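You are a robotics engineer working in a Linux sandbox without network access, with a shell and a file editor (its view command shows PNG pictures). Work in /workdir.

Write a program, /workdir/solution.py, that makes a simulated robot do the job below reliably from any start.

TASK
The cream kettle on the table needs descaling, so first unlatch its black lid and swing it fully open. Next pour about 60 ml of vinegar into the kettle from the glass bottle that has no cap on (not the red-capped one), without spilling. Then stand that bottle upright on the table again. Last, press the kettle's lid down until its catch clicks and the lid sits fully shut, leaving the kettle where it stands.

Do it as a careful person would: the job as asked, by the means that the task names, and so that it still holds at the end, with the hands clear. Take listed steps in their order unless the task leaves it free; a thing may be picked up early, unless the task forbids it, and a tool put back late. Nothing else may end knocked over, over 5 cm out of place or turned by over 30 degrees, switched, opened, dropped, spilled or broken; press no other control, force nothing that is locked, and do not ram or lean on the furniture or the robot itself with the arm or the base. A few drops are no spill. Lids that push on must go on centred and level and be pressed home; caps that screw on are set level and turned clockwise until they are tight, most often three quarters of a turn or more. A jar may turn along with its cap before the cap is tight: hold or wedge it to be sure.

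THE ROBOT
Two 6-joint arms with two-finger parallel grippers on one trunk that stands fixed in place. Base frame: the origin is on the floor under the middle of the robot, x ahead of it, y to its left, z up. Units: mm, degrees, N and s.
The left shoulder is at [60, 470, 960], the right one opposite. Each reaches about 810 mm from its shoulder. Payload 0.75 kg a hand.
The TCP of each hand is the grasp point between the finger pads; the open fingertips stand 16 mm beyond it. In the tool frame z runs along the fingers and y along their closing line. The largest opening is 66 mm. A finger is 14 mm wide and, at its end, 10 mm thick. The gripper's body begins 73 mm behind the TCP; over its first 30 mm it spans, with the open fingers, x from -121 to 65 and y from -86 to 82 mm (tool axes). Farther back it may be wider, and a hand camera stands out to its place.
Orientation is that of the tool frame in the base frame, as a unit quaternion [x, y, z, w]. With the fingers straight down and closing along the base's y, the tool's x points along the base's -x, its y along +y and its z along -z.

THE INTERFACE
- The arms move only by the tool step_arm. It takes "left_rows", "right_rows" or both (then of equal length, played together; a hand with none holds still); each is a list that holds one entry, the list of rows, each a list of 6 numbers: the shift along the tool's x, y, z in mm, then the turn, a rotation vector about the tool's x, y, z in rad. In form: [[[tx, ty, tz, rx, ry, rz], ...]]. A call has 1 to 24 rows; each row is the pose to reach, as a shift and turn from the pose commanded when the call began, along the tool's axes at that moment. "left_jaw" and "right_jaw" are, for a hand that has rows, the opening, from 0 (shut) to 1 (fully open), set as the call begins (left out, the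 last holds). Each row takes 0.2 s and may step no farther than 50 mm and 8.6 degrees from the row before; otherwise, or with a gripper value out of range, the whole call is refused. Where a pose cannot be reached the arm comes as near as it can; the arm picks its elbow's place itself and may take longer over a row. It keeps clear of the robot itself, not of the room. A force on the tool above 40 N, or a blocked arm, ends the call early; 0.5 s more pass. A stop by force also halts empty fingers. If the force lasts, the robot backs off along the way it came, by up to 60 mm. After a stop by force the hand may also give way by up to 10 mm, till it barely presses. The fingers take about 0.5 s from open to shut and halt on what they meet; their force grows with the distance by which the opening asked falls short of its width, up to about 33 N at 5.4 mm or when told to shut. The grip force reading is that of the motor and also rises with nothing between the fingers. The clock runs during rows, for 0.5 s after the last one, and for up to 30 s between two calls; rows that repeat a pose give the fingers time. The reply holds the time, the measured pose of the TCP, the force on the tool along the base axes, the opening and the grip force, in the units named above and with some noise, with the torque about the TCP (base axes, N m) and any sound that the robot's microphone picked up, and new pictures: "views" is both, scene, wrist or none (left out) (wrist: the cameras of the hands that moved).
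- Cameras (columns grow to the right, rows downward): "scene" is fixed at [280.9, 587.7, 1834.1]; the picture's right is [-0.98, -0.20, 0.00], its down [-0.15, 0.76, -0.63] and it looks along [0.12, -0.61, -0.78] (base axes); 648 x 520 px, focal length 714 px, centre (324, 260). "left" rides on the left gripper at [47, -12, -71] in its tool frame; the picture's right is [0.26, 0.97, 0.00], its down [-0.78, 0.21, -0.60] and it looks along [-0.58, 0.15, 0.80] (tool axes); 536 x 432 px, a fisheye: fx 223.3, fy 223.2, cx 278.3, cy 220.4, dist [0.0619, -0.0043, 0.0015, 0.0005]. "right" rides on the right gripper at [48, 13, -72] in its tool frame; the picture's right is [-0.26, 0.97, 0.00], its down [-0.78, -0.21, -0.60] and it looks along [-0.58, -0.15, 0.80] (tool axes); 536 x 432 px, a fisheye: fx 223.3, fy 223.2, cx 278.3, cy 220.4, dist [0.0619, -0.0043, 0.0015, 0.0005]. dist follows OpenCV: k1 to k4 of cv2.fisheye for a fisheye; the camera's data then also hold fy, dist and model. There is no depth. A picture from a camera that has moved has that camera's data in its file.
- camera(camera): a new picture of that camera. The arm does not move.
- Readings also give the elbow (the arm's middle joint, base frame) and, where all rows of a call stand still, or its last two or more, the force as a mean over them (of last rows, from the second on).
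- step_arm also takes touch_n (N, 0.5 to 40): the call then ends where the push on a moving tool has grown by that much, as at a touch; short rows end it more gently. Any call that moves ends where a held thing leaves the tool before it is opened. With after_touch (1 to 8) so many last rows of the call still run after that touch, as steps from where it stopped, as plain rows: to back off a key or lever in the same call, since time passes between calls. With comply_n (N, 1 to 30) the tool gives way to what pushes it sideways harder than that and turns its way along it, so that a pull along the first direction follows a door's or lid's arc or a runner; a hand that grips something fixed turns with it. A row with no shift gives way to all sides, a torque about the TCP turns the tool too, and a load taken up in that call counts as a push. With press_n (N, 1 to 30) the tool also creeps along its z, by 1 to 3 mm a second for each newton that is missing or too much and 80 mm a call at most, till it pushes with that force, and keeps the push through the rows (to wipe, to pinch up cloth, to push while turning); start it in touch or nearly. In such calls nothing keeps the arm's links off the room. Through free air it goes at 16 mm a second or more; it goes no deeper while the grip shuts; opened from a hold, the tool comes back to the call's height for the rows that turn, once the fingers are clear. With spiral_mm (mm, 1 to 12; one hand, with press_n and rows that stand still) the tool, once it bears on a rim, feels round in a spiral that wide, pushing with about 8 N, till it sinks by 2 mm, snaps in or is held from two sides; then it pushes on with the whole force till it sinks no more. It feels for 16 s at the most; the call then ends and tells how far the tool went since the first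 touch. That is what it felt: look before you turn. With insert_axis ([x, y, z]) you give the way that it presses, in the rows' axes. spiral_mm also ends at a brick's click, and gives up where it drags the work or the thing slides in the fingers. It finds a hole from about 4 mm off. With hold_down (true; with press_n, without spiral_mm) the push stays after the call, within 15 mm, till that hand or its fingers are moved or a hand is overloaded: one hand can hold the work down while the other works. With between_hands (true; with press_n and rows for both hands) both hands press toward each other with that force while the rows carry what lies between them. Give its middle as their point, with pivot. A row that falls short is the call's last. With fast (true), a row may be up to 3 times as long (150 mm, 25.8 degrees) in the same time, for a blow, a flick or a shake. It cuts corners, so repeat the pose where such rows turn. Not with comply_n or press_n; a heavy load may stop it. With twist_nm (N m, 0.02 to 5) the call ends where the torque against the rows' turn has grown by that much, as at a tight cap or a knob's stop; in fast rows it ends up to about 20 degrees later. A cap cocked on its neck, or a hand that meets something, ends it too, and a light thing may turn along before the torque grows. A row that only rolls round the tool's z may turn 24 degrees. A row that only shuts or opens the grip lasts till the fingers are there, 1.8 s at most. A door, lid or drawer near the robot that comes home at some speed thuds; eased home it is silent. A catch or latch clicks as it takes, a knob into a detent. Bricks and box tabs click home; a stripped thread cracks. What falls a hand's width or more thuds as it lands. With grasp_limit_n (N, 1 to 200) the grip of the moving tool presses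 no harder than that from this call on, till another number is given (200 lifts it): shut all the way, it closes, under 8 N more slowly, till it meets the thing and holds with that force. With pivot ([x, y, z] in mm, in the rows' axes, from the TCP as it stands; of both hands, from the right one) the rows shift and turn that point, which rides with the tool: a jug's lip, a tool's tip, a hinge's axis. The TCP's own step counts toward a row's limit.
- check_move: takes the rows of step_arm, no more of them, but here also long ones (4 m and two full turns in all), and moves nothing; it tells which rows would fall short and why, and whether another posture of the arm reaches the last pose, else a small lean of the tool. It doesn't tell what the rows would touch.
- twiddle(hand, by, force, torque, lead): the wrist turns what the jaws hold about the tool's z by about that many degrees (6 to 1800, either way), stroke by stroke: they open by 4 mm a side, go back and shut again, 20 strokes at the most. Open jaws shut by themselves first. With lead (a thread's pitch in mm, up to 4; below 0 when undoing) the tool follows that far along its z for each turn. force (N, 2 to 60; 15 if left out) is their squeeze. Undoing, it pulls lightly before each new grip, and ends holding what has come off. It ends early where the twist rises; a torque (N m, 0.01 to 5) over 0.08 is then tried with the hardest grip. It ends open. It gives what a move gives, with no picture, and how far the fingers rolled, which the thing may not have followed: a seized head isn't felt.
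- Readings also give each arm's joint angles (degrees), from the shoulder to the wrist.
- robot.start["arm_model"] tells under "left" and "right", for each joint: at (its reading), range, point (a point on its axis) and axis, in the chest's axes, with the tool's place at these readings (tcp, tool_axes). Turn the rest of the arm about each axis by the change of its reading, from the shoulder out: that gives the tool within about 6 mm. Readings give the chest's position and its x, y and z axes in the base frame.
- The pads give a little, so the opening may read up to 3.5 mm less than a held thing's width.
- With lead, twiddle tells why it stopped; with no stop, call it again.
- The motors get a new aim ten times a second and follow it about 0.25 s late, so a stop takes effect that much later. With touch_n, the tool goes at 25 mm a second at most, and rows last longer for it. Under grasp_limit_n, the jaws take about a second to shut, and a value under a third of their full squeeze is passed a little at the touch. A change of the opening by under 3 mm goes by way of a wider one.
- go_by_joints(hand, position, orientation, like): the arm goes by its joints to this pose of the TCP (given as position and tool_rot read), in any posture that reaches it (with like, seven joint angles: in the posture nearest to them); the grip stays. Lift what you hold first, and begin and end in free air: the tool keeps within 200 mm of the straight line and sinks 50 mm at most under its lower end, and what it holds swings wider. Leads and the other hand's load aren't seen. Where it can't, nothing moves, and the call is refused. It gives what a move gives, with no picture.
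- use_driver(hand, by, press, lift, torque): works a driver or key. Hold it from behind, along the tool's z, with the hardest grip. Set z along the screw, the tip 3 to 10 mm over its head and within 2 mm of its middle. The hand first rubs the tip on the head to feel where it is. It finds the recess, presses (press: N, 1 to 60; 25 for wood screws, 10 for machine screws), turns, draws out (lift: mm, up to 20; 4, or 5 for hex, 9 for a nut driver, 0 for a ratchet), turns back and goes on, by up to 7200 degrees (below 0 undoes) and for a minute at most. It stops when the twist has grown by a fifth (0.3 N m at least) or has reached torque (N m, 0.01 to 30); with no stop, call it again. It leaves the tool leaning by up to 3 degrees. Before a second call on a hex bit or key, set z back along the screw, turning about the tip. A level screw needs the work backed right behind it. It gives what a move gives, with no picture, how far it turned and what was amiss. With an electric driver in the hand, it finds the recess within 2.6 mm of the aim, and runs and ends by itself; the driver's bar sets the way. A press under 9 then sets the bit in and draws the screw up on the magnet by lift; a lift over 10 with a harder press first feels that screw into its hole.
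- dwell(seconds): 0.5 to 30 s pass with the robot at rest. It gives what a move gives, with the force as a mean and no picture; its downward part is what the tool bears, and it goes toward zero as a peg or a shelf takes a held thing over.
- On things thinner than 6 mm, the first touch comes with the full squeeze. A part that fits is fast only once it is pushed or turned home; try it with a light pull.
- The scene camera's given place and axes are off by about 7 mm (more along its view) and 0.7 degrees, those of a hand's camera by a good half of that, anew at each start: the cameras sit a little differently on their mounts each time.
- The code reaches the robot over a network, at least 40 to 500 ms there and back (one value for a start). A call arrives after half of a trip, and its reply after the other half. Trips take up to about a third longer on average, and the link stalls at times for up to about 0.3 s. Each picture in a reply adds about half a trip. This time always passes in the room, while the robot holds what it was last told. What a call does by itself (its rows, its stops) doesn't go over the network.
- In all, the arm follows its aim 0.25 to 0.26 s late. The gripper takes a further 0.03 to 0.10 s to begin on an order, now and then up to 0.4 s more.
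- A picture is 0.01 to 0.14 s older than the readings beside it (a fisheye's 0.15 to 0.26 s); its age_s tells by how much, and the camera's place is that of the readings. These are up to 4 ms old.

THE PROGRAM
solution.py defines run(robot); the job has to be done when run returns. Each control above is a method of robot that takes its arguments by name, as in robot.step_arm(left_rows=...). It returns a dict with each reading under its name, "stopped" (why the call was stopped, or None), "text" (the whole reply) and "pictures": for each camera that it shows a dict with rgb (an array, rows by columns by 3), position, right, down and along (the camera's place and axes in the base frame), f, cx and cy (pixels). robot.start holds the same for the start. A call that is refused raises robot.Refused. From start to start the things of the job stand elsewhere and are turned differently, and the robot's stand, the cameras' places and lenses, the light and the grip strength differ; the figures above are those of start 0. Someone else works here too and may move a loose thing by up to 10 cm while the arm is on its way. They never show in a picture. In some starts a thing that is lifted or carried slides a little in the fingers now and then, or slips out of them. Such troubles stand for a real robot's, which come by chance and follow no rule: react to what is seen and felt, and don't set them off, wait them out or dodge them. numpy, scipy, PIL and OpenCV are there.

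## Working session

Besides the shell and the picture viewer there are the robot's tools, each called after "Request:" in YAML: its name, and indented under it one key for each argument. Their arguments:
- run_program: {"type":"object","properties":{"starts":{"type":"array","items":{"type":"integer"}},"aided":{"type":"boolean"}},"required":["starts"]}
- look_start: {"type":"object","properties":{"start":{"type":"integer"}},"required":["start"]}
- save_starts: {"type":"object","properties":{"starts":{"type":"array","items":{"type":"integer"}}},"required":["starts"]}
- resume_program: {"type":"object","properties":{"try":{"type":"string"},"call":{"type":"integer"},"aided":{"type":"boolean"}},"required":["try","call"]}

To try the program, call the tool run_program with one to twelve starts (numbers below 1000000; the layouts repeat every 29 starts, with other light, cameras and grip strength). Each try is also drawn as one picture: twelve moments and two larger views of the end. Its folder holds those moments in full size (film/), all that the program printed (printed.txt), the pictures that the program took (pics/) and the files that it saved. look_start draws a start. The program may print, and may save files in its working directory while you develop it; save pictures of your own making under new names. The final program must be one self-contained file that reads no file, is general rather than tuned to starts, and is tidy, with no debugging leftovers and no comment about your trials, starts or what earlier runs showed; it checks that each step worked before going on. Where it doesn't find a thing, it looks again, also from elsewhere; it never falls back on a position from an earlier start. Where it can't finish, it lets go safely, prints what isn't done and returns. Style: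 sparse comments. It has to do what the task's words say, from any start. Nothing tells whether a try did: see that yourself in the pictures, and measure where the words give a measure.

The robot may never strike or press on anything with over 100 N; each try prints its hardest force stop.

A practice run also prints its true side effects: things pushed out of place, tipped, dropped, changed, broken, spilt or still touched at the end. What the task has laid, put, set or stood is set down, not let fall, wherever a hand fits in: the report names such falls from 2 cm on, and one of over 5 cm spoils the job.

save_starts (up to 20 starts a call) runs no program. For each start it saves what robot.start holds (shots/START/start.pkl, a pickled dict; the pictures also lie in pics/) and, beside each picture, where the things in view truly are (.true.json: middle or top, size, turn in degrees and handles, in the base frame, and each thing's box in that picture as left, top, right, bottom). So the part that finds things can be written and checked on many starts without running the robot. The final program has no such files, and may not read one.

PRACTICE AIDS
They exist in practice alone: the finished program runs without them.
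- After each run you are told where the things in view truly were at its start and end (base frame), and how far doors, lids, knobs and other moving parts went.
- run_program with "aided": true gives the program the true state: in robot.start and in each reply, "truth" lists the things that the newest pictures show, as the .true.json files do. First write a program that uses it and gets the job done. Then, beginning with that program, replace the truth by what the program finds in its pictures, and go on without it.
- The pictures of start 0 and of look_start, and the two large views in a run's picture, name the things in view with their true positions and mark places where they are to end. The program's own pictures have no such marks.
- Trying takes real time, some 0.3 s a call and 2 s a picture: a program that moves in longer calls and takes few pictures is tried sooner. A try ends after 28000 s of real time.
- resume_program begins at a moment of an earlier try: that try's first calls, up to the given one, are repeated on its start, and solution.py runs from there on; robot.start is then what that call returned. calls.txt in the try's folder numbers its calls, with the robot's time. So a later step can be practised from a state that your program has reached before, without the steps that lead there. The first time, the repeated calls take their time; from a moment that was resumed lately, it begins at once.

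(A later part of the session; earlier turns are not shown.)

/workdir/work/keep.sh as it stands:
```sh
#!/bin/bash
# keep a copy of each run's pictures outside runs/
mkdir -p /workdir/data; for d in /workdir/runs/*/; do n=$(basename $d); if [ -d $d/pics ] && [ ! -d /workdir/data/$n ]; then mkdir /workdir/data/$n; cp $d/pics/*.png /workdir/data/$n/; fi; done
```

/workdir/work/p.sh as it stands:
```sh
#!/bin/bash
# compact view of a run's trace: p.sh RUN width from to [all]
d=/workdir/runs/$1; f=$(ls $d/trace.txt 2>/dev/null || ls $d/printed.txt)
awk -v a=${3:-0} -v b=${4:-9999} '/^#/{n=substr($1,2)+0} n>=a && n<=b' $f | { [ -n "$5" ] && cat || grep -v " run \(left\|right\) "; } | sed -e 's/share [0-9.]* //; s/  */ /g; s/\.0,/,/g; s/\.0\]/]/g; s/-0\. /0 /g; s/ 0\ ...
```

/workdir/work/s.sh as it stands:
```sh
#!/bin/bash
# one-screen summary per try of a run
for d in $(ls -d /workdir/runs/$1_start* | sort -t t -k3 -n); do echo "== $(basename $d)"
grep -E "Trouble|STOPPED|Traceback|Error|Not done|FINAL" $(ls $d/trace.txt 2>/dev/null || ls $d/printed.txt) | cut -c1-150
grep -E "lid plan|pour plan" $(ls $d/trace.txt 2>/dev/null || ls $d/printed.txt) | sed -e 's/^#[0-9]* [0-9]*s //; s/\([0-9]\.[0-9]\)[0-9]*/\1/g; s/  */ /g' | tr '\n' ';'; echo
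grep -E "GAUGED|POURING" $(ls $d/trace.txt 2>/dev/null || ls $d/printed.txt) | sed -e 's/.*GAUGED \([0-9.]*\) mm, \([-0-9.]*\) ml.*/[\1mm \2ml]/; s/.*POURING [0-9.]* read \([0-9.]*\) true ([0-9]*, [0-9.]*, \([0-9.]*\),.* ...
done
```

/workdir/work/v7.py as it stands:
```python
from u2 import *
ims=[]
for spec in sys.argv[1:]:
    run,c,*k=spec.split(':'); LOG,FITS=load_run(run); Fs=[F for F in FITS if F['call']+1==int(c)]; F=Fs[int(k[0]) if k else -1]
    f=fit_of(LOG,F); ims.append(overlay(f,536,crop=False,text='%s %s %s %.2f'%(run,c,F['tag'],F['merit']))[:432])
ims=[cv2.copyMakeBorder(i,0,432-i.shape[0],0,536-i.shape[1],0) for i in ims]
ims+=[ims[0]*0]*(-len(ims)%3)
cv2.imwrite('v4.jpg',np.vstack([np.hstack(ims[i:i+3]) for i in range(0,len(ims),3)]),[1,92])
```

```bash
cd /workdir; work/keep.sh; work/s.sh 024 | grep -v "cannot follow"; work/p.sh 024_start24 230 75 135 all
```

```text
== 024_start16
#228 653s FINAL scene level 54.0 (0.57) from 82.7: 65 ml
lid plan 13.5 left (90, 15, 180);pour plan (280, -90, 350) [ 73. 6. 88. 70. 27. -74.] 4.7;lid plan 11.7 left (90, 15, 180);
[80.8mm 0.0ml] 83.59(84.5) [72.9mm 17.8ml] 86.18(87.5) [58.8mm 50.0ml] 86.83(87.5) [55.9mm 56.5ml] 
== 024_start20
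#170 454s FINAL scene level 55.5 (0.71) from 81.0: 58 ml
lid plan 10.7 left (270, 40, 180);pour plan (170, 90, 240) [ 49. 23. 84. -112. 10. 114.] 8.4;lid plan 10.4 left (80, 40, 180);
[79.7mm 0.0ml] 83.7(87.5) [55.0mm 56.3ml] 
== 024_start21
#188 485s FINAL scene level 56.1 (0.75) from 82.3: 59 ml
lid plan 14.0 left (110, 70, 180);pour plan (140, -105, 240) [ 55. -3. 120. -86. -57. 65.] 2.6;lid plan 13.6 left (110, 70, 180);
[80.7mm 0.0ml] 83.74(86.5) [64.6mm 36.5ml] 85.21(87.5) [55.2mm 58.0ml] 
== 024_start22
#193 492s FINAL scene level -1.0 (0.72) from 82.7: 190 ml
lid plan 13.4 right (70, 15, 180);pour plan (270, -90, 350) [ 50. 3. 91. 78. 51. -86.] 4.5;lid plan 11.7 right (70, 20, 180);
[81.5mm 0.0ml] 83.87(83.5) [79.0mm 5.8ml] 87.44(87.15) [56.2mm 57.6ml] 
== 024_start23
#43 112s Trouble: the lid did not stay open
#87 235s Trouble: the lid did not stay open
#329 887s FINAL scene level -1.0 (0.65) from 81.2: 187 ml
lid plan 15.8 left (50, 80, 0);lid plan 16.6 left (100, 60, 0);lid plan 14.4 left (110, 40, 180);pour plan (70, 90, 350) [ 50. 26. 59. -48. 26. 48.] 21.6;lid plan 13.8 left (110, 40, 180);
[81.3mm 0.0ml] 83.94(83.55) [78.7mm 5.7ml] 87.39(86.85) [57.5mm 54.0ml] 88.27(87.8) [52.0mm 66.6ml] 
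== 024_start24
#186 613s Not done: pouring (28 ml measured), shutting the lid
#187 613s FINAL scene level 69.1 (0.79) from 82.5: 30 ml
lid plan 17.7 right (100, 25, 180);pour plan (190, -90, 250) [76. 37. 59. 5. 8. -5.] 3.5;
[81.5mm 0.0ml] 83.66(85.5) [69.0mm 28.5ml] 
== 024_start25
#221 558s FINAL scene level 56.2 (0.68) from 80.7: 56 ml
lid plan 10.1 left (270, 25, 180);pour plan (170, -90, 260) [ 64. 2. 110. -77. -31. 68.] 3.3;lid plan 9.7 left (270, 25, 180);
[80.7mm 0.0ml] 83.66(84.55) [69.2mm 26.1ml] 85.81(86.85) [54.9mm 58.5ml] 
== 024_start26
#150 557s Not done: pouring (0 ml measured), shutting the lid
#151 557s FINAL scene level 80.6 (0.83) from 80.8: 1 ml
lid plan 18.5 right (100, 30, 180);pour plan (190, -90, 260) [ 64. 28. 72. -112. -5. 111.] 4.3;
[80.3mm 0.0ml] 
== 024_start27
#35 98s Trouble: the lid did not stay open
#121 355s Trouble: the right hand cannot see the bottle
#128 398s Trouble: lost sight of the bottle
#135 442s Trouble: lost sight of the bottle
#143 484s Trouble: lost sight of the bottle
#148 519s Trouble: the right hand cannot see the bottle
#149 525s Not done: pouring (0 ml measured), shutting the lid
#150 525s FINAL scene level -1.0 (0.39) from 80.8: 186 ml
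lid plan 13.8 right (100, 15, 180);lid plan 22.5 left (270, 15, 180);

== 024_start28
#192 570s FINAL scene level -1.0 (0.59) from -1.0: 0 ml
lid plan 15.1 left (150, 60, 180);pour plan (100, -90, 260) [ 64. 7. 102. -77. -25. 70.] 9.8;lid plan 16.1 left (170, 70, 0);
[80.6mm 0.0ml] 84.16(85.5) [70.3mm 23.3ml] 86.65(87.5) [55.6mm 56.9ml] 
#75 217s run right 2 at [ 215.5 216.7 1089.1] err [-0.3 2. -6.5] q [ 77. 33. 66. -12. 4. 11.] trim [ 0 -1. -0.2 0.5 -0.8 0.2] F [ 2.5 28.1 -4.3] open 57.3
#76 219s run right 6 at [ 231.9 209.8 1091.1] err [ 0.2 -1.4 3.8] q [ 73. 32. 68. 89. 9. -62.] trim [-0.1 -0.7 -0.2 1.3 -0.3 -0.6] F [-2. 0.2 -0.1] open 57.3
#77 221s run right 5 at [ 245.4 208.1 1082.1] err [ 0.6 -0.2 2.2] q [ 70. 34. 69. 111. 18. -59.] trim [-0.1 -0.6 -0.2 1.1 0 -0.4] F [-1.1 2.5 2.3] open 57.3
#78 221s FIT load Bottle merit 0.56 support 45 x [ 0.1 0 0 0 0 0 0 0 0 0 ] setting -1.0 lid 81.8 [409, 159, 918] -22.0 0 [269, 193, 1096] 56
#78 221s slid [-0.3 0 -0.1 0 1.2 0 ] in all [0 0 0 0 0 0.] 57.3
#79 221s FIT aim Kettle merit 0.59 support 92 x [-1. 0.4 0.4 0 0.1 0 0 0 0 0 ] setting 82.0 lid 81.8 [409, 159, 918] -22.0 0 [270, 193, 1095] 56
#79 221s FIT aim Bottle merit 0.65 support 51 x [ 0.4 -3.3 -6.6 0.3 0.6 0 0 0 0 0 ] setting -1.0 lid 81.8 [409, 159, 918] -22.0 0 [270, 193, 1095] 56
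#79 221s AIM tilt 54.0 true (56, 165, 56.5, [270, 193, 1095])
#79 221s aim moves [-3.2 -0.3 -6.9] 0.7
#80 226s run right 6 at [ 250.6 205. 1071.3] err [ 2.3 -0.9 2. ] q [ 69. 36. 71. 122. 24. -54.] trim [-0.1 -0.5 -0.2 1. 0.3 -0.2] F [0.1 2. 2.7] open 57.3
#81 227s run right 3 at [ 249. 205.8 1068.3] err [ 0.6 -0.1 -0.8] q [ 68. 36. 71. 124. 26. -51.] trim [-0.1 -0.5 -0.2 1.2 0.4 -0.2] F [0.4 2.9 1.4] open 57.3
#82 227s FIT load Bottle merit 0.48 support 38 x [ 0.2 0 0 0 -0.1 0 0 0 0 0 ] setting -1.0 lid 81.8 [409, 159, 918] -22.0 0 [277, 190, 1077] 78
#82 227s slid [-0.3 0 -0.1 0 0.7 0 ] in all [0 0 0 0 0 0.] 57.3
#83 227s FIT aim Kettle merit 0.58 support 89 x [-1.3 0 0.7 0 0.1 0 0 0 0 0 ] setting 82.0 lid 81.8 [409, 159, 918] -22.0 0 [277, 190, 1077] 79
#83 227s FIT aim Bottle merit 0.60 support 47 x [-0.6 -0.9 -3.1 0 -0.1 0 0 0 0 0 ] setting -1.0 lid 81.8 [409, 159, 918] -22.0 0 [277, 190, 1077] 79
#83 227s AIM tilt 76.7 true (79, 110, 79.5, [277, 190, 1077])
#83 227s aim moves [-3.1 -0.4 -1.1] 0.1
#84 232s run right 1 at [ 248.6 205.8 1066.2] err [ 3.2 0.2 -1.7] q [ 69. 36. 72. 126. 26. -53.] trim [0 -0.6 -0.2 0.9 0.6 0.1] F [ 2.7 8.3 -1.3] open 57.3
#85 234s run right 10 at [ 245.1 204.9 1067.4] err [-0.3 -0.7 -0.4] q [ 69. 36. 72. 127. 28. -50.] trim [ 0 -0.5 -0.3 0.9 0.4 0 ] F [ 3.2 6.3 -1.3] open 57.3
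#85 234s tilting 81.7 81.8
#86 236s run right 2 at [ 245.4 205. 1067.3] err [0 -0.6 -0.4] q [ 69. 36. 72. 128. 28. -49.] trim [ 0 -0.5 -0.3 1.2 0.4 -0.2] F [-2.1 -8.9 -0.3] open 57.3
#86 236s tilting 82.7 82.66
#87 237s run right 1 at [ 245.7 205.1 1067.9] err [ 0.3 -0.5 0.2] q [ 69. 36. 72. 128. 28. -49.] trim [ 0 -0.4 -0.4 1.1 0.5 -0.3] F [ -3.9 -10.6 -1.3] open 57.3
#87 237s tilting 83.1 83.25
#88 238s run right 1 at [ 245.1 205.6 1067.6] err [-0.3 0 -0.1] q [ 69. 36. 72. 128. 28. -49.] trim [ 0 -0.4 -0.4 1.3 0.5 -0.4] F [ -7.2 -19.7 -2.4] open 57.3
#88 238s tilting 83.4 83.35
#89 239s run right 1 at [ 246.3 205.7 1068.3] err [0.9 0.1 0.6] q [ 69. 36. 72. 129. 28. -49.] trim [ 0 -0.4 -0.4 1. 0.6 -0.1] F [ -4.3 -10.2 -0.6] open 57.3
#89 239s tilting 83.7 83.66
#89 239s POURING 83.7 read 83.66 true (85, 89, 85.5, [275, 190, 1076])
#91 246s run right 5 at [ 246.4 206.9 1060.5] err [ 1.1 1.3 -7.5] q [ 69. 37. 72. 123. 25. -53.] trim [ 0.1 -0.8 -0.3 1.3 0.6 -0.6] F [ 2.2 4.4 -11.7] open 57.3
#91 246s Trouble: the right arm cannot follow its path
#91 246s STEP recover
#94 257s run right 38 at [ 215.1 215.5 1086. ] err [-0.4 -1.2 -3.1] q [ 78. 33. 66. -13. 6. 14.] trim [-0.2 -1. -0.4 1.9 -0.2 -1.3] F [ 1.6 -13.1 -6. ] open 57.3
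#95 263s run left 13 at [ 300.8 468.9 1156.7] err [ 1.1 -0.9 -1.5] q [ 0 -19. 91. 0 108. -0.] trim [-0.1 0 0 -0.1 0 0.1] F [ 4.4 0.8 -2.4] open 65.8
#95 263s STEP locate
#96 263s FIT locate Kettle merit 0.63 support 99 x [ 0.2 -2.5 -6.2 -0.1 0 0 0 -0.2 0.1 0 ] setting -0.0 lid 81.8 [409, 159, 918] -22.0 0 [225, 205, 1104] 2
#96 263s lid edges [0.2 0.46]
#96 263s STEP gauge
#98 287s run right 25 at [ 404.3 -143. 1064.3] err [ 2.6 -0.4 7.2] q [ 25. 1. 120. -79. -49. 59.] trim [-0.1 -0.9 -0.2 1.4 0 -0.6] F [13.3 9.1 -6.3] open 57.3
#99 287s FIT load Bottle merit 0.40 support 32 x [ 0.1 0 -0.1 0 -0.1 0 0 0 0 0 ] setting -1.0 lid 81.8 [409, 159, 918] -22.0 0 [414, -158, 1087] 3
#99 287s slid [ 1. 0 0.1 0 1. 0 ] in all [0 0 0 0 0 0.] 57.3
#101 298s run left 20 at [ 362.4 -53.2 1153.3] err [-0.2 1. 0.2] q [-56. 30. 38. -14. 73. 120.] trim [ 0 -0.1 0.3 -0.5 -0.4 0.3] F [-16.4 24.7 -14.3] open 65.8
#102 298s level steps 0.736 0.049 0.58
#102 298s FIT gauge Bottle merit 0.60 support 47 x [-8.7 6.4 -1.9 -3.6 0.8 0 0 0 0 0 ] setting 69.0 lid 81.8 [409, 159, 918] -22.0 0 [413, -159, 1087] 3
#102 298s level steps 0.736 0.049 0.58
#102 298s GAUGED 69.0 mm, 28.5 ml after tilt 83.65707898731219
#102 298s STEP pour
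#105 313s run left 30 at [ 361.6 424.4 1176.5] err [ 0.1 -0.3 0.9] q [ 22. -2. 91. -60. 116. -72.] trim [ 0 -0.1 0.3 -0.4 -0.3 0.1] F [15.9 4.6 4.8] open 65.8
#106 313s FIT sight Kettle merit 0.60 support 94 x [ -9.6 1.4 -0.4 1.8 -0.2 -0.1 0.4 -14.7 -0.4 0 ] setting 82.0 lid 81.8 [409, 159, 918] -22.0 0 [412, -160, 1089] 3
#106 313s lid edges [0.15 0.83]
#108 324s run right 26 at [ 227.8 228.7 1093.9] err [ 0.5 -2.1 1.8] q [76. 36. 59. 5. 9. -4.] trim [-0.1 -0.7 -0.4 1.6 -0.3 -0.6] F [-2.1 -4.4 0 ] open 57.3
#109 325s run right 3 at [ 210.8 214.9 1081.9] err [ 2.1 1.2 -6.8] q [ 78. 32. 68. -17. 3. 17.] trim [ 0 -1. -0.2 0.9 -0.5 0.1] F [ 1.3 27.3 -5. ] open 57.3
#109 325s Trouble: the right arm cannot follow its path
#109 325s STEP recover
#111 329s run right 4 at [ 208.2 214.5 1075.9] err [-2.6 -0.4 -6. ] q [ 78. 33. 69. -14. 3. 16.] trim [-0.3 -1.4 -0.6 0.1 -0.7 0.8] F [ 1.8 1.9 -10.7] open 57.3
#112 334s run left 13 at [ 300. 468.2 1154. ] err [ 0.3 -1.6 -4.2] q [ 0 -19. 92. -1. 108. 0.] trim [ 0 -0.1 -0.1 -0.1 -0.1 0.1] F [ 2.8 2. -5.2] open 65.8
#112 334s STEP locate
#113 334s FIT locate Kettle merit 0.63 support 99 x [-0.1 -2.8 -4.9 -0.1 0 0 0.1 0.2 0 0 ] setting -0.0 lid 81.8 [409, 159, 918] -22.0 0 [220, 203, 1097] 2
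#113 334s lid edges [0.24 0.47]
#113 334s STEP pour
#114 360s run left 13 at [ 359.4 424.9 1179.8] err [-2.1 0.2 4.2] q [ 22. -3. 91. -60. 116. -73.] trim [-0.1 0.3 0.1 -0.2 -0.1 0 ] F [-2.7 -3.9 0.2] open 65.8
#115 360s FIT sight Kettle merit 0.58 support 90 x [ -8.8 1.6 0.2 1.8 -0.4 -0.1 1.2 -12.3 -0.4 0 ] setting 82.0 lid 81.8 [409, 159, 918] -22.0 0 [221, 201, 1107] 2
#115 360s lid edges [0.16 0.82]
#116 364s run right 6 at [ 228.6 228.5 1105.3] err [ 1.3 -2.3 13.2] q [76. 36. 58. 3. 8. -2.] trim [-0.3 -0.9 -0.5 0.9 -0.7 0.1] F [ -8.1 -24.8 -7.9] open 57.3
#117 366s run right 3 at [ 211.6 213.8 1087.5] err [ 2.9 0.1 -1.2] q [ 78. 32. 68. -21. 2. 22.] trim [-0.1 -1. -0.3 0.1 -0.7 0.8] F [-0.8 26. -5.3] open 57.3
#117 366s Trouble: the right arm cannot follow its path
#117 366s STEP recover
#119 369s run right 4 at [ 210. 213.5 1082.1] err [-1.6 -0.3 -5.4] q [ 78. 32. 69. -24. 2. 25.] trim [-0.1 -1.1 -0.6 0.9 -0.6 0.1] F [ 1.9 6.1 -9.8] open 57.3
#120 375s run left 13 at [ 301.2 468.8 1156.3] err [ 1.5 -1. -1.9] q [ 0 -19. 91. 0 109. -0.] trim [0 0.2 0 -0.1 0.1 0.1] F [5.7 0.1 0.4] open 65.8
#120 375s STEP locate
#121 375s FIT locate Kettle merit 0.63 support 99 x [ 0.3 -2.4 -6.2 -0.1 0 0 -0.1 -0.3 0.1 0 ] setting -0.0 lid 81.8 [409, 159, 918] -22.0 0 [222, 202, 1103] 2
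#121 375s lid edges [0.2 0.48]
#121 375s STEP pour
#122 400s run left 13 at [ 361.2 424.5 1179.4] err [-0.3 -0.2 3.8] q [ 22. -2. 91. -60. 116. -73.] trim [0 0.3 0.3 -0.1 0.1 0.1] F [ 1.9 -1.5 5.5] open 65.8
#123 400s FIT sight Kettle merit 0.59 support 92 x [ -9.5 1.5 -0.2 1.8 -0.4 -0.1 0.6 -14.1 -0.4 0 ] setting 82.0 lid 81.8 [409, 159, 918] -22.0 0 [222, 200, 1114] 3
#123 400s lid edges [0.16 0.82]
#124 404s run right 7 at [ 226.8 229.1 1101.6] err [-0.5 -1.7 9.5] q [77. 36. 59. 4. 8. -2.] trim [-0.5 -1. -0.9 1.6 -0.8 -0.7] F [ -7.5 -25.3 -8. ] open 57.3
#125 406s run right 3 at [ 213.6 213.9 1092.1] err [4.9 0.2 3.4] q [ 78. 32. 68. -19. 2. 19.] trim [-0.2 -1.1 -0.5 0.8 -0.7 0.1] F [-0.1 25.7 -4.4] open 57.3
#125 406s Trouble: the right arm cannot follow its path
#125 406s STEP recover
#127 410s run right 4 at [ 211.9 213.4 1090.6] err [-1.7 -0.5 -1.5] q [ 78. 32. 68. -22. 3. 24.] trim [-0.5 -1.3 -0.9 1.6 -1.1 -0.7] F [ 1.6 5.1 -7.4] open 57.3
#128 415s run left 13 at [ 300.4 469.2 1154.4] err [ 0.7 -0.6 -3.8] q [ 0 -19. 91. 0 109. 0.] trim [ 0 0.1 0.1 0 0.1 0 ] F [8.5 0.8 4.5] open 65.8
#128 415s STEP locate
#129 415s FIT locate Kettle merit 0.63 support 98 x [ 0.1 -2.5 -6.1 -0.1 0 0 0 -0.1 0.1 0 ] setting -0.0 lid 81.8 [409, 159, 918] -22.0 0 [224, 201, 1110] 3
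#129 415s lid edges [0.2 0.47]
#129 415s STEP pour
#130 437s run left 13 at [ 360. 425.3 1176.9] err [-1.5 0.6 1.3] q [ 22. -2. 91. -60. 117. -73.] trim [0 0.2 0.2 -0.1 -0.1 0 ] F [-2.4 -1.4 2.2] open 65.8
#131 437s FIT sight Kettle merit 0.59 support 92 x [ -9.5 1.3 0.1 1.7 -0.3 -0.1 0.3 -13.4 -0.4 0 ] setting 82.0 lid 81.8 [409, 159, 918] -22.0 0 [224, 200, 1117] 3
#131 437s lid edges [0.13 0.82]
#132 441s run right 7 at [ 230.9 228. 1108.3] err [ 3.6 -2.8 16.2] q [76. 36. 58. 0 8. 1.] trim [-0.4 -0.8 -0.7 2.3 -0.9 -1.4] F [ -8.6 -24.7 -7.7] open 57.3
#133 443s run right 4 at [ 212.4 214.2 1089.1] err [3.7 0.5 0.4] q [ 78. 33. 68. -19. 3. 20.] trim [-0.4 -1.3 -0.7 1.6 -1. -0.7] F [-0.4 26.1 -5.7] open 57.3
#133 443s Trouble: the right arm cannot follow its path
#133 443s STEP recover
#135 447s run right 4 at [ 209.2 214.4 1080.5] err [ 1.6 -1.4 4.2] q [ 78. 33. 69. -24. 2. 26.] trim [-0.6 -1.4 -1. 2.3 -1. -1.4] F [ 3.5 -1.9 -8.6] open 57.3
```

```bash
cd /workdir; work/p.sh 024_start26 200 50 72 all; echo; work/p.sh 024_start27 230 75 122 all
```

```text
#50 152s run right 24 at [ 388.1 -265.3 917.9] err [-0.5 0.6 0.4] q [ 32. 9. 155. 0 -61. -0.] trim [ 0.1 0.3 0 0.3 -0.2 0 ] F [1.3 2. 8.5] open 66.0
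#51 152s FIT track Bottle merit 0.47 support 40 x [ 1.5 -5.7 6.9 1.2 1. 0.5 0 0 0 0 ] setting 80.5 lid 81.9 [507, 72, 918] -33.0 0 [465, -222, 911] 0
#52 154s run right 2 at [ 417.9 -244.7 919. ] err [ 1.9 -0.8 0.6] q [ 33. 15. 148. 2. -63. -3.] trim [ 0.1 0.3 0.1 0.1 -0.4 0.2] F [-5.8 -4.7 8.7] open 66.0
#53 154s FIT track Bottle merit 0.62 support 52 x [-0.7 0.9 3.1 -0.1 -0.3 0.1 0 0 0 0 ] setting 80.5 lid 81.9 [507, 72, 918] -33.0 0 [465, -222, 911] 0
#54 156s run right 2 at [ 438.7 -230.5 913.2] err [-0.4 0.4 -0.3] q [ 33. 18. 142. 1. -61. -3.] trim [ 0.1 0.3 0.1 0.1 -0.4 0.3] F [-8.5 -3.5 5.1] open 66.0
#55 156s FIT track Bottle merit 0.57 support 47 x [-1.4 -0.2 0.9 0 -0.4 0 0 0 0 0 ] setting 80.5 lid 81.9 [507, 72, 918] -33.0 0 [465, -222, 911] 0
#56 158s run right 3 at [ 463.1 -216. 907.5] err [-0.2 0 0.3] q [ 33. 21. 136. 1. -58. -3.] trim [ 0.2 0.2 0.1 0.3 -0.1 0.4] F [-9.4 -5.1 5.8] open 66.0
#57 158s FIT track Bottle merit 0.45 support 36 x [-2.8 -0.2 0.3 0 0.3 0 0 0 0 0 ] setting 80.5 lid 81.9 [507, 72, 918] -33.0 0 [465, -222, 911] 0
#58 160s run right 1 at [ 463.7 -217.1 905.3] err [ 1.1 -0.8 0.8] q [ 33. 22. 136. 2. -59. -3.] trim [ 0.2 0.3 0.2 0.1 -0.2 0.5] F [-3.8 -1. 7.9] open 66.0
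#60 162s FIT load Bottle merit 0.52 support 40 x [ 0 0 0 0 0.1 0 0 0 0 0 ] setting -1.0 lid 81.9 [507, 72, 918] -33.0 0 [466, -223, 912] 0
#61 166s run right 9 at [ 462.8 -217.7 966.2] err [-0.9 -1.1 -9.5] q [ 33. 9. 136. 2. -44. -3.] trim [ 0.2 -0.7 0 0.1 -0.6 0.2] F [ 1.2 -0.6 -17.5] open 55.9
#62 166s FIT load Bottle merit 0.48 support 37 x [ 0 0 -0.1 0 0.1 0 0 0 0 0 ] setting -1.0 lid 81.9 [507, 72, 918] -33.0 0 [465, -223, 972] 2
#62 166s slid [ 0.7 0 0.3 0 -0.3 0 ] in all [0 0 0 0 0 0.] 55.9
#62 166s STEP gauge
#63 172s run right 14 at [ 398.5 -139.9 1054.8] err [-4. 1.7 -4.3] q [ 26. 2. 121. -78. -50. 58.] trim [ 0 -0.8 -0.2 0.2 -0.4 0.4] F [ 2.1 2.6 -12.6] open 55.9
#64 172s FIT load Bottle merit 0.53 support 41 x [ 0 0 0 0 0 0 0 0 0 0.] setting -1.0 lid 81.9 [507, 72, 918] -33.0 0 [413, -149, 1063] 3
#64 172s slid [ 0.9 0 0.5 0 0.7 0 ] in all [0 0 0 0 0 0.] 55.9
#66 182s run left 20 at [ 364.7 -53.4 1154.5] err [ 0.7 -0.7 0.7] q [-55. 30. 38. -14. 73. 121.] trim [ 0.1 -0.1 0.5 -0.3 -0.2 0.2] F [-4.7 7.4 -1.2] open 66.1
#67 182s level steps 0.88 0.044 0.54
#67 182s FIT gauge Bottle merit 0.65 support 51 x [-13.2 16.7 -2.1 0.7 0.6 0 0 0 0 0 ] setting 80.3 lid 81.9 [507, 72, 918] -33.0 0 [413, -149, 1068] 2
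#67 182s level steps 0.88 0.044 0.54
#67 182s GAUGED 80.3 mm, 0.0 ml after tilt None
#67 182s STEP pour
#67 182s pour plan (190, -90, 260) [ 64. 28. 72. -112. -5. 111.] 4.3780541008406555
#69 196s run left 28 at [ 454.5 299.9 1224.8] err [-4.1 -0.2 1.5] q [ -1. 0 77. 124. -84. -3.] trim [ 0.1 0.2 0.3 -0.2 0 0.1] F [ 0.5 -1.5 4.3] open 66.1
#70 196s FIT sight Kettle merit 0.65 support 100 x [-0.1 -0.8 0 -2.5 2.4 -2.1 -0.1 -1.3 -0.6 0 ] setting 82.0 lid 81.9 [507, 72, 918] -33.0 0 [413, -149, 1071] 2
#70 196s lid edges [0.11 0.85]
#71 202s run right 15 at [ 341.7 149.8 1106.8] err [-3.6 -0.5 2.7] q [ 64. 27. 73. -118. -5. 116.] trim [0 -0.6 -0.2 0.9 -0.1 -0.4] F [ -8.9 -12.1 2.8] open 55.9
#72 202s FIT load Bottle merit 0.51 support 39 x [ 0.2 0 0 0 0 0 0 0 0 0 ] setting -1.0 lid 81.9 [507, 72, 918] -33.0 0 [355, 142, 1119] 1
#72 202s slid [-0.3 0 0.5 0 1.2 0 ] in all [0 0 0 0 0 0.] 55.9

#75 226s run left 34 at [ 301.9 467. 1153.8] err [ 1.3 -2.9 -4. ] q [ 0 -19. 91. 0 109. 0.] trim [ 0.2 0.3 0.2 -0.5 -0.1 0.2] F [11.7 -0.2 7.2] open 56.3
#76 231s run right 15 at [ 300.8 -467.5 1157. ] err [ 0.3 2.5 -0.9] q [ 0 -19. 91. 0 109. -1.] trim [-0.1 0 0.2 0.4 -0.1 -0.2] F [11.7 1. 9.8] open 56.3
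#76 231s STEP locate
#77 231s FIT locate Kettle merit 0.50 support 83 x [ 0.1 2.8 10.7 -0.1 -0.3 0.3 0 0.3 0 0 ] setting 82.0 lid 81.7 [491, 91, 918] -11.0 0 [495, -214, 911] 0
#77 231s lid edges [0.01 0.88]
#77 231s FIT locate Bottle merit 0.78 support 89 x [-0.3 0 1.1 0 0.1 -0.1 -0.9 0.3 0 0.2] setting 80.7 lid 81.7 [491, 91, 918] -11.0 0 [495, -214, 911] 0
#77 231s STEP take_bottle
#78 252s run right 12 at [ 419.5 -291.2 1041.2] err [-0.9 -2.2 1.1] q [ 21. -12. 114. 15. 45. -17.] trim [0 0.1 0.2 0.5 -0.3 -0.4] F [2.7 0.3 7.5] open 65.9
#79 252s FIT sight Bottle merit 0.60 support 70 x [ -3. -6.2 -10.2 -3.2 -2.7 3.8 -2.6 23.8 0 0 ] setting 80.5 lid 81.7 [491, 91, 918] -11.0 0 [495, -214, 911] 0
#80 258s run right 20 at [ 415.2 -266.4 917.7] err [ 2.1 -2.9 0.2] q [ 30. 11. 150. 0 -59. -0.] trim [ 0.1 0.3 0.2 0.3 -0.6 -0.1] F [5.5 1.1 7.8] open 65.9
#81 258s FIT track Bottle merit 0.30 support 23 x [ -0.4 -28.3 3.5 5.7 -1.3 3.1 0 0 0 0 ] setting 80.5 lid 81.7 [491, 91, 918] -11.0 0 [495, -214, 911] 0
#82 261s run right 3 at [ 420.2 -224. 891.3] err [-0.2 -3.7 -1.7] q [ 39. 18. 143. 13. -56. -12.] trim [ 0.2 0.3 0.1 0 -0.5 0.3] F [-7.9 -9.3 4.6] open 65.9
#83 262s run right 1 at [ 419.7 -220.8 892. ] err [-0.7 -0.5 -1. ] q [ 39. 18. 143. 12. -56. -12.] trim [ 0.2 0.2 0 0.2 -0.4 0.3] F [-9.3 -6. 3.7] open 65.9
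#84 262s FIT track Bottle merit 0.36 support 32 x [ 0.9 -3.6 -3.3 0.9 -0.6 -2. 0 0 0 0 ] setting 80.5 lid 81.7 [491, 91, 918] -11.0 0 [495, -214, 911] 0
#85 264s run right 2 at [ 446.2 -201.5 884.4] err [-0.3 -0.3 -0.2] q [ 39. 22. 136. 11. -53. -9.] trim [ 0.3 0.2 -0.1 0.4 -0.3 0.1] F [-10.5 -6.6 5.4] open 65.9
#86 264s FIT track Bottle merit 0.43 support 37 x [ 5.8 2. -5.8 0.2 -0.6 -1.3 0 0 0 0 ] setting 80.5 lid 81.7 [491, 91, 918] -11.0 0 [495, -214, 911] 0
#87 266s run right 4 at [ 478.3 -184.9 880.2] err [-0.4 0 -0.1] q [ 37. 25. 128. 10. -48. -8.] trim [ 0.2 0.3 -0.1 0.2 -0.5 0.2] F [-10.8 -7.1 5. ] open 65.9
#88 266s FIT track Bottle merit 0.59 support 54 x [ 13.1 2.9 -10.3 0.3 2.4 -1.3 0 0 0 0 ] setting 80.5 lid 81.7 [491, 91, 918] -11.0 0 [495, -214, 911] 0
#89 269s run right 3 at [ 490.6 -179.5 890.4] err [-0.7 0.9 -0.1] q [ 36. 26. 126. 8. -49. -7.] trim [ 0.2 0.2 -0.1 0.2 -0.4 0.2] F [-9.1 -5.7 7.4] open 65.9
#91 271s FIT load Bottle merit 0.54 support 42 x [-0.3 0.1 0 0 0.1 0.1 0 0 0 0 ] setting -1.0 lid 81.7 [491, 91, 918] -11.0 0 [496, -211, 912] 1
#92 275s run right 9 at [ 491.5 -180. 956.6] err [-0.8 -0.1 -4.1] q [ 36. 15. 125. 11. -36. -10.] trim [ 0.1 -0.6 -0.2 -0.1 -0.6 0.3] F [ -1. -0.2 -14.8] open 34.4
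#93 275s FIT load Bottle merit 0.41 support 31 x [-0.1 0.2 0.7 0 -0.5 -0.1 0 0 0 0 ] setting -1.0 lid 81.7 [491, 91, 918] -11.0 0 [490, -210, 912] 2
#93 275s slid [12.8 0 4. 0 21.1 0 ] in all [0 0 0 0 0 0.] 34.4
#93 275s STEP stand_bottle
#94 275s FIT load Bottle merit 0.40 support 30 x [ 1.4 0.1 -1.6 0 0.4 -0.2 0 0 0 0 ] setting -1.0 lid 81.7 [491, 91, 918] -11.0 0 [491, -209, 915] 3
#94 275s slid [19.8 0 9.1 0 -1.8 0 ] in all [12.8 0 4. 0 21.1 0 ] 34.4
#95 291s run right 6 at [ 478.4 -186.8 1024.3] err [ 1.2 0.4 -2.4] q [ 36. 12. 130. 7. -57. -7.] trim [ 0.1 -0.7 -0.1 0 -0.9 0.3] F [ 12.8 10.1 -10.8] open 33.0
#96 291s FIT load Bottle merit 0.36 support 28 x [ 0.4 1.9 1. -1.8 1.9 -2. 0 0 0 0 ] setting -1.0 lid 81.7 [491, 91, 918] -11.0 0 [482, -219, 974] 5
#96 291s slid [16.9 0 -1.5 0 21.4 0 ] in all [32.5 0 13.6 0 19.3 0 ] 33.0
#97 300s run right 5 at [ 469.7 -189.6 1019. ] err [-1.7 0.3 4.6] q [ 36. 28. 127. 3. -92. -4.] trim [ 0.2 -0.4 -0.2 0.2 -0.8 0.3] F [-10.6 -6.1 5.1] open 29.5
#98 301s run right 1 at [ 471.2 -191.2 1016.7] err [-0.2 -1.3 2.3] q [ 36. 28. 127. 4. -93. -4.] trim [ 0.2 -0.3 -0.2 0.2 -0.7 0.2] F [-9.7 -7.8 5.4] open 29.3
#99 302s run right 4 at [ 470.9 -189.1 1004.3] err [-0.5 0.8 1.9] q [ 36. 30. 127. 4. -95. -4.] trim [ 0.2 -0.2 -0.2 0.3 -0.6 0.2] F [-10.1 -5.7 4.2] open 28.3
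#100 303s run right 1 at [ 472.4 -190.8 1000.6] err [ 1. -0.9 1.2] q [ 36. 31. 127. 4. -95. -4.] trim [ 0.2 -0.2 -0.2 0.3 -0.6 0.2] F [-6.6 -5.3 4.5] open 28.5
#101 304s run right 1 at [ 471.1 -189.8 997.4] err [-0.3 0.1 1. ] q [ 36. 31. 127. 4. -95. -4.] trim [ 0.2 -0.2 -0.2 0.3 -0.6 0.2] F [-10.8 -5.5 4.9] open 28.5
#102 305s run right 1 at [ 471.3 -189.7 994.3] err [-0.1 0.2 0.9] q [ 36. 32. 126. 4. -96. -4.] trim [ 0.2 -0.2 -0.2 0.3 -0.6 0.2] F [-9.1 -6.5 5.8] open 28.5
#103 306s run right 1 at [ 471.3 -190.1 990.7] err [-0.1 -0.2 0.3] q [ 36. 33. 126. 3. -96. -4.] trim [ 0.2 -0.2 -0.2 0.3 -0.6 0.2] F [-9.9 -6.4 6.5] open 28.5
#104 307s run right 1 at [ 471.5 -190.3 987.8] err [ 0.1 -0.4 0.4] q [ 36. 33. 126. 4. -97. -4.] trim [ 0.2 -0.2 -0.2 0.3 -0.6 0.2] F [-9.1 -7.2 6.5] open 28.5
#105 309s run right 1 at [ 471.6 -190.2 985.2] err [ 0.2 -0.3 0.8] q [ 36. 34. 126. 4. -97. -4.] trim [ 0.2 -0.2 -0.2 0.3 -0.6 0.2] F [-9.1 -6.2 6.4] open 28.5
#106 310s run right 1 at [ 471.9 -190.2 982.1] err [ 0.5 -0.3 0.7] q [ 36. 34. 126. 4. -97. -4.] trim [ 0.2 -0.2 -0.2 0.3 -0.6 0.2] F [-8.2 -6.1 6.5] open 28.5
#107 311s run right 1 at [ 471.8 -190.1 978.5] err [ 0.4 -0.2 0.1] q [ 36. 35. 126. 3. -98. -4.] trim [ 0.2 -0.2 -0.2 0.3 -0.6 0.2] F [-8.9 -6.4 6.8] open 28.5
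#108 312s run right 1 at [ 471.8 -190.2 976.1] err [ 0.4 -0.3 0.7] q [ 36. 36. 126. 4. -98. -4.] trim [ 0.2 -0.2 -0.2 0.3 -0.6 0.2] F [-9.7 -5.7 6.6] open 28.5
#109 313s run right 1 at [ 471.6 -190.5 973.8] err [ 0.2 -0.6 1.4] q [ 36. 36. 126. 4. -99. -4.] trim [ 0.2 -0.2 -0.2 0.3 -0.6 0.2] F [-8.9 -4.9 6.9] open 28.5
#110 314s run right 1 at [ 471.6 -190.5 972.3] err [ 0.2 -0.6 2.9] q [ 36. 37. 125. 3. -99. -4.] trim [ 0.2 -0.2 -0.2 0.3 -0.6 0.2] F [-7.2 -6. 8. ] open 28.5
#111 315s run right 1 at [ 471.9 -190.4 972.4] err [ 0.5 -0.5 6. ] q [ 36. 37. 125. 3. -100. -4.] trim [ 0.2 -0.2 -0.2 0.3 -0.6 0.2] F [-8. -6.1 11. ] open 28.8
#112 316s run right 1 at [ 471.7 -190.6 972.4] err [ 0.3 -0.7 9. ] q [ 36. 37. 125. 3. -100. -4.] trim [ 0.2 -0.2 -0.2 0.3 -0.6 0.2] F [-7.2 -6.2 11.4] open 28.8
#113 317s run right 1 at [ 472.1 -190.4 972.5] err [ 0.7 -0.5 12.1] q [ 35. 38. 124. 3. -101. -4.] trim [ 0.2 -0.2 -0.2 0.3 -0.6 0.2] F [-7.8 -7.2 12.6] open 28.8
#114 318s run right 1 at [ 471.7 -190.7 972.6] err [ 0.3 -0.8 15.2] q [ 35. 38. 124. 3. -102. -4.] trim [ 0.2 -0.2 -0.2 0.3 -0.6 0.2] F [-6.9 -5.7 15.4] open 28.8
#114 318s set down 20 [ 0.3 -0.8 35.2] [-6.9 -5.7 15.4] {'name': 'vinegar bottle', 'centre': [484, -224, 913], 'size': [58, 58, 183], 'yaw': -84, 'tilt': 6, 'foot_top_z': [819, 1007]}
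#115 319s run right 1 at [ 471.7 -190.4 972.5] err [0 0.3 -0.1] q [ 36. 38. 124. 3. -102. -4.] trim [ 0.2 0.2 -0.1 0.2 -0.4 0.2] F [-4.3 -3.7 0.7] open 28.8
#116 321s Trouble: the right arm cannot follow its path
#116 321s STEP recover
#116 321s Trouble: the right arm cannot follow its path
#116 321s STEP recover
#118 330s run right 35 at [ 302.8 -468.4 1156.8] err [ 2.3 1.6 -1.1] q [ 0 -19. 91. 0 109. 0.] trim [0 0.1 -0.1 0.2 -0.3 0 ] F [ -1.4 -0.6 -11.4] open 65.8
#118 330s STEP locate
#119 330s FIT locate Kettle merit 0.50 support 82 x [ 0.1 2.7 11.1 -0.1 -0.3 0.4 -0.1 0.3 0.1 0 ] setting 82.0 lid 81.7 [491, 91, 918] -11.0 0 [400, -146, 849] 90
#119 330s lid edges [0.01 0.87]
#119 330s FIT locate Bottle merit 0.37 support 42 x [ 0.2 -0.8 -0.4 0.1 0.1 -0.1 -0.1 1.3 0 0.2] setting 80.7 lid 81.7 [491, 91, 918] -11.0 0 [400, -146, 849] 90
#119 330s STEP take_bottle
#120 355s run right 13 at [ 301.8 -115.6 1010.9] err [3.7 0.1 1. ] q [ 38. -1. 116. 59. 51. 4.] trim [0 0.1 0.2 0.6 0 -0.3] F [4.1 0.4 6.5] open 65.8
#121 355s FIT sight Bottle merit 0.20 support 24 x [ -6.9 -1.7 -3.4 0.9 -1.2 1.6 -21.7 10.5 0 0 ] setting 80.5 lid 81.7 [491, 91, 918] -11.0 0 [400, -146, 849] 90
#121 355s FIT wide Bottle merit 0.21 support 20 x [ 2.2 1.5 -3.2 0.2 0.4 0.4 1.9 1.6 0 -0.2] setting 80.3 lid 81.7 [491, 91, 918] -11.0 0 [400, -146, 849] 90
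#121 355s Trouble: the right hand cannot see the bottle
#121 355s STEP recover
#122 361s run right 13 at [ 300.6 -467.7 1155.5] err [ 0.1 2.3 -2.4] q [ 0 -19. 91. 1. 109. -1.] trim [ 0 -0.1 0 0.2 -0.1 -0.1] F [ -0.2 1.6 -10.6] open 65.8
#122 361s STEP locate
```

```bash
cd /workdir; cat src/a_geom.py | sed -n 60,175p
```

```text
def line(A, B, mm=30.0, deg=6.0):
    d, a = gap(A, B)
    n, w = max(1, math.ceil(max(d / mm, a / deg))), rotvec(A[:3, :3].T @ B[:3, :3])
    return [pose(A[:3, :3] @ cv2.Rodrigues(w * s)[0], A[:3, 3] + s * (B[:3, 3] - A[:3, 3]))
            for s in np.arange(1, n + 1) / n]


def spaced(points, n):
    """n points along a polyline, with their tangents."""
    points = np.asarray(points, float)
    s = np.r_[0, np.cumsum(np.linalg.norm(np.diff(points, axis=0), axis=1))]
    t, h = (np.arange(n) + 0.5) / n * s[-1], s[-1] / n / 2
    before, here, after = (np.column_stack([np.interp(t + d, s, c) for c in points.T]) for d in (-h, 0, h))
    return here, norm(after - before)


def circle(r, z, n, lo=0.0, hi=360.0):
    """Points, tangents and outward directions of a level arc."""
    a = np.radians(lo + (np.arange(n) + 0.5) / n * (hi - lo))
    out = np.column_stack([np.cos(a), np.sin(a), 0 * a])
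    return out * r + UP * z, np.cross(UP, out), out


def to_revolved(P, profile):
    """Signed distance to a solid of revolution given as (z, r) pairs."""
    r, z = np.hypot(P[..., 0], P[..., 1]), P[..., 2]
    side = r - np.interp(z, profile[:, 0], profile[:, 1])
    ends = np.maximum(profile[0, 0] - z, z - profile[-1, 0])
    return np.hypot(np.maximum(side, 0), np.maximum(ends, 0)) + np.minimum(np.maximum(side, ends), 0)


def to_polyline(P, corners):
    corners, best = np.asarray(corners, float), np.inf
    for a, b in zip(corners, corners[1:]):
        s = np.clip((P - a) @ (b - a) / ((b - a) @ (b - a)), 0, 1)
        best = np.minimum(best, ((P - a - s[..., None] * (b - a)) ** 2).sum(-1))
    return np.sqrt(best)


# ---- The arms' kinematics ----

SHOULDER = {'left': np.array([60.0, 470.0, 960.0]), 'right': np.array([60.0, -470.0, 960.0])}
UPPER, FORE, HAND = (60.0, 300.0), 300.0, 200.0
LOW = np.array([-175, -104, 2, -175, -105, -175.0])
HIGH = np.array([175, 70, 178, 175, 126, 175.0])
JOINT_STEP = np.array([3.5, 3.5, 4.5, 7, 7, 7])
SIGNS = {'left': np.array([-1, 1, 1, -1, 1, -1.0]), 'right': np.ones(6)}
LEVEL = turn(Y, 90)


def tool_axes(azimuth, dip, roll=0.0):
    """Fingers point along the azimuth, dipped below the horizon; unrolled, the camera is underneath."""
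    return turn(UP, azimuth) @ turn(Y, dip) @ LEVEL @ turn(UP, roll)


def forward(side, q):
    """Tool pose, elbow and wrist for six joint angles."""
    R = turn(UP, q[0]) @ turn(Y, q[1])
    elbow = SHOULDER[side] + R @ [UPPER[0], 0, UPPER[1]]
    R = R @ turn(Y, q[2] - 90)
    wrist = elbow + R[:, 0] * FORE
    R = R @ turn(X, q[3]) @ turn(Y, q[4]) @ turn(X, q[5])
    return pose(R @ LEVEL, wrist + R[:, 0] * HAND), elbow, wrist


def postures(side, T, spare=0.0):
    """The joint angles, elbow up and that far within their ranges, that reach a tool pose."""
    w = T[:3, 3] - HAND * T[:3, 2] - SHOULDER[side]
    out, d, upper = math.hypot(w[0], w[1]), np.linalg.norm(w), math.hypot(*UPPER)
    if not 60 < d < upper + FORE - 0.5:
        return []
    lean = math.degrees(math.atan2(*UPPER))
    a0 = bearing(w)
    a1 = math.degrees(math.atan2(out, w[2]) - math.acos((upper ** 2 + d * d - FORE ** 2) / (2 * upper * d))) - lean
    a2 = 180 - math.degrees(math.acos((upper ** 2 + FORE ** 2 - d * d) / (2 * upper * FORE))) + lean
    M = (turn(UP, a0) @ turn(Y, a1 + a2 - 90)).T @ T[:3, :3] @ LEVEL.T
    found = []
    for s in (1, -1):
        wrist = np.degrees([math.atan2(s * M[1, 0], -s * M[2, 0]), s * math.acos(min(max(M[0, 0], -1), 1)),
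                            math.atan2(s * M[0, 1], s * M[0, 2])])
        q = np.array([a0, a1, a2, *wrist])
        if np.all(q > LOW + spare) and np.all(q < HIGH - spare):
            found.append(q)
    return found


def follow(side, path, q, spare=0.0, jump=40.0):
    """Joint angles along a path of poses, or None where the arm cannot follow it smoothly."""
    qs = []
    for T in path:
        options = [o for o in postures(side, T, spare) if np.abs(o - q).max() < jump]
        if not options:
            return None
        q = options[0]
        qs.append(q)
    return np.array(qs)


def nearest(qs, q):
    return min(qs, key=lambda other: np.abs(other - q).sum())


def timed(corners, pace=1.0):
    """Rows of joint angles through the corners, easing in and out. A wrist that comes straight only bends."""
    corners = np.array(corners)
    for i, (a, b) in enumerate(zip(corners, corners[1:])):
        if a[4] * b[4] < 0 and abs(a[4]) > 2:
            straight = np.tile(a + (b - a) * a[4] / (a[4] - b[4]), (4, 1))
            straight[:, 4] = np.sign(a[4]) * np.array([10, 4, -4, -10])
            return np.vstack([timed([*corners[:i + 1], straight[0]], pace), straight[1:3],
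                              timed([straight[3], *corners[i + 1:]], pace)])
    s = np.r_[0, np.cumsum(np.abs(np.diff(corners, axis=0) / JOINT_STEP).max(1) / pace + 1e-6)]
    steps = np.r_[0.3, 0.65, np.ones(max(0, math.ceil(s[-1] - 1.9))), 0.65, 0.3]
    return np.column_stack([np.interp(np.cumsum(steps) / steps.sum() * s[-1], s, c) for c in corners.T])
```

View /workdir/runs/024_start27/film.png

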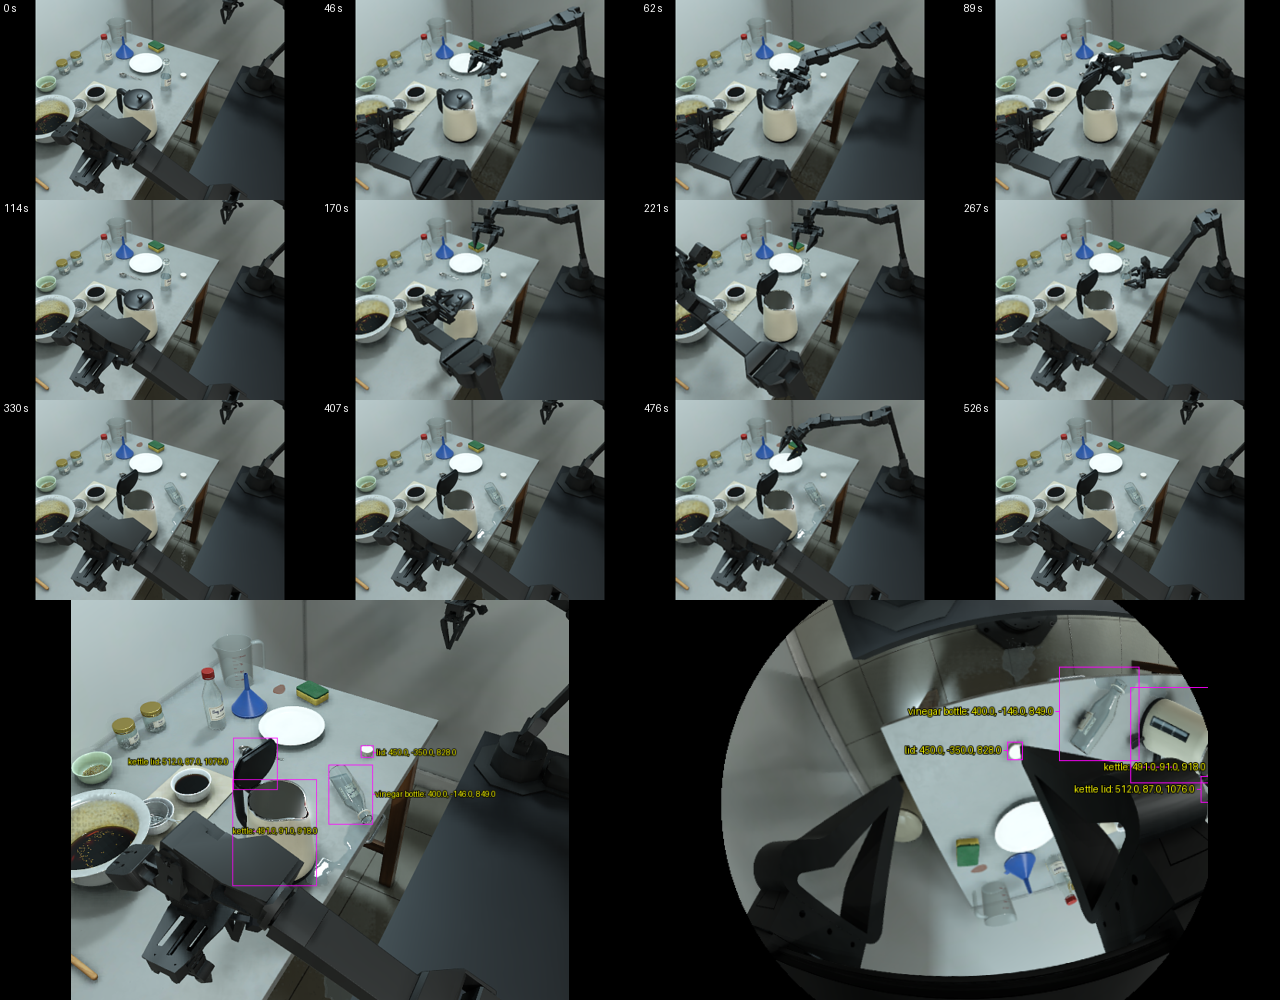

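```bash
cd /workdir/work; python3 v7.py 024_start27:79 024_start27:81 024_start27:84 024_start27:86 024_start27:88 024_start27:91 024_start27:93 024_start27:94 024_start27:96
```

```text
(no output)
```

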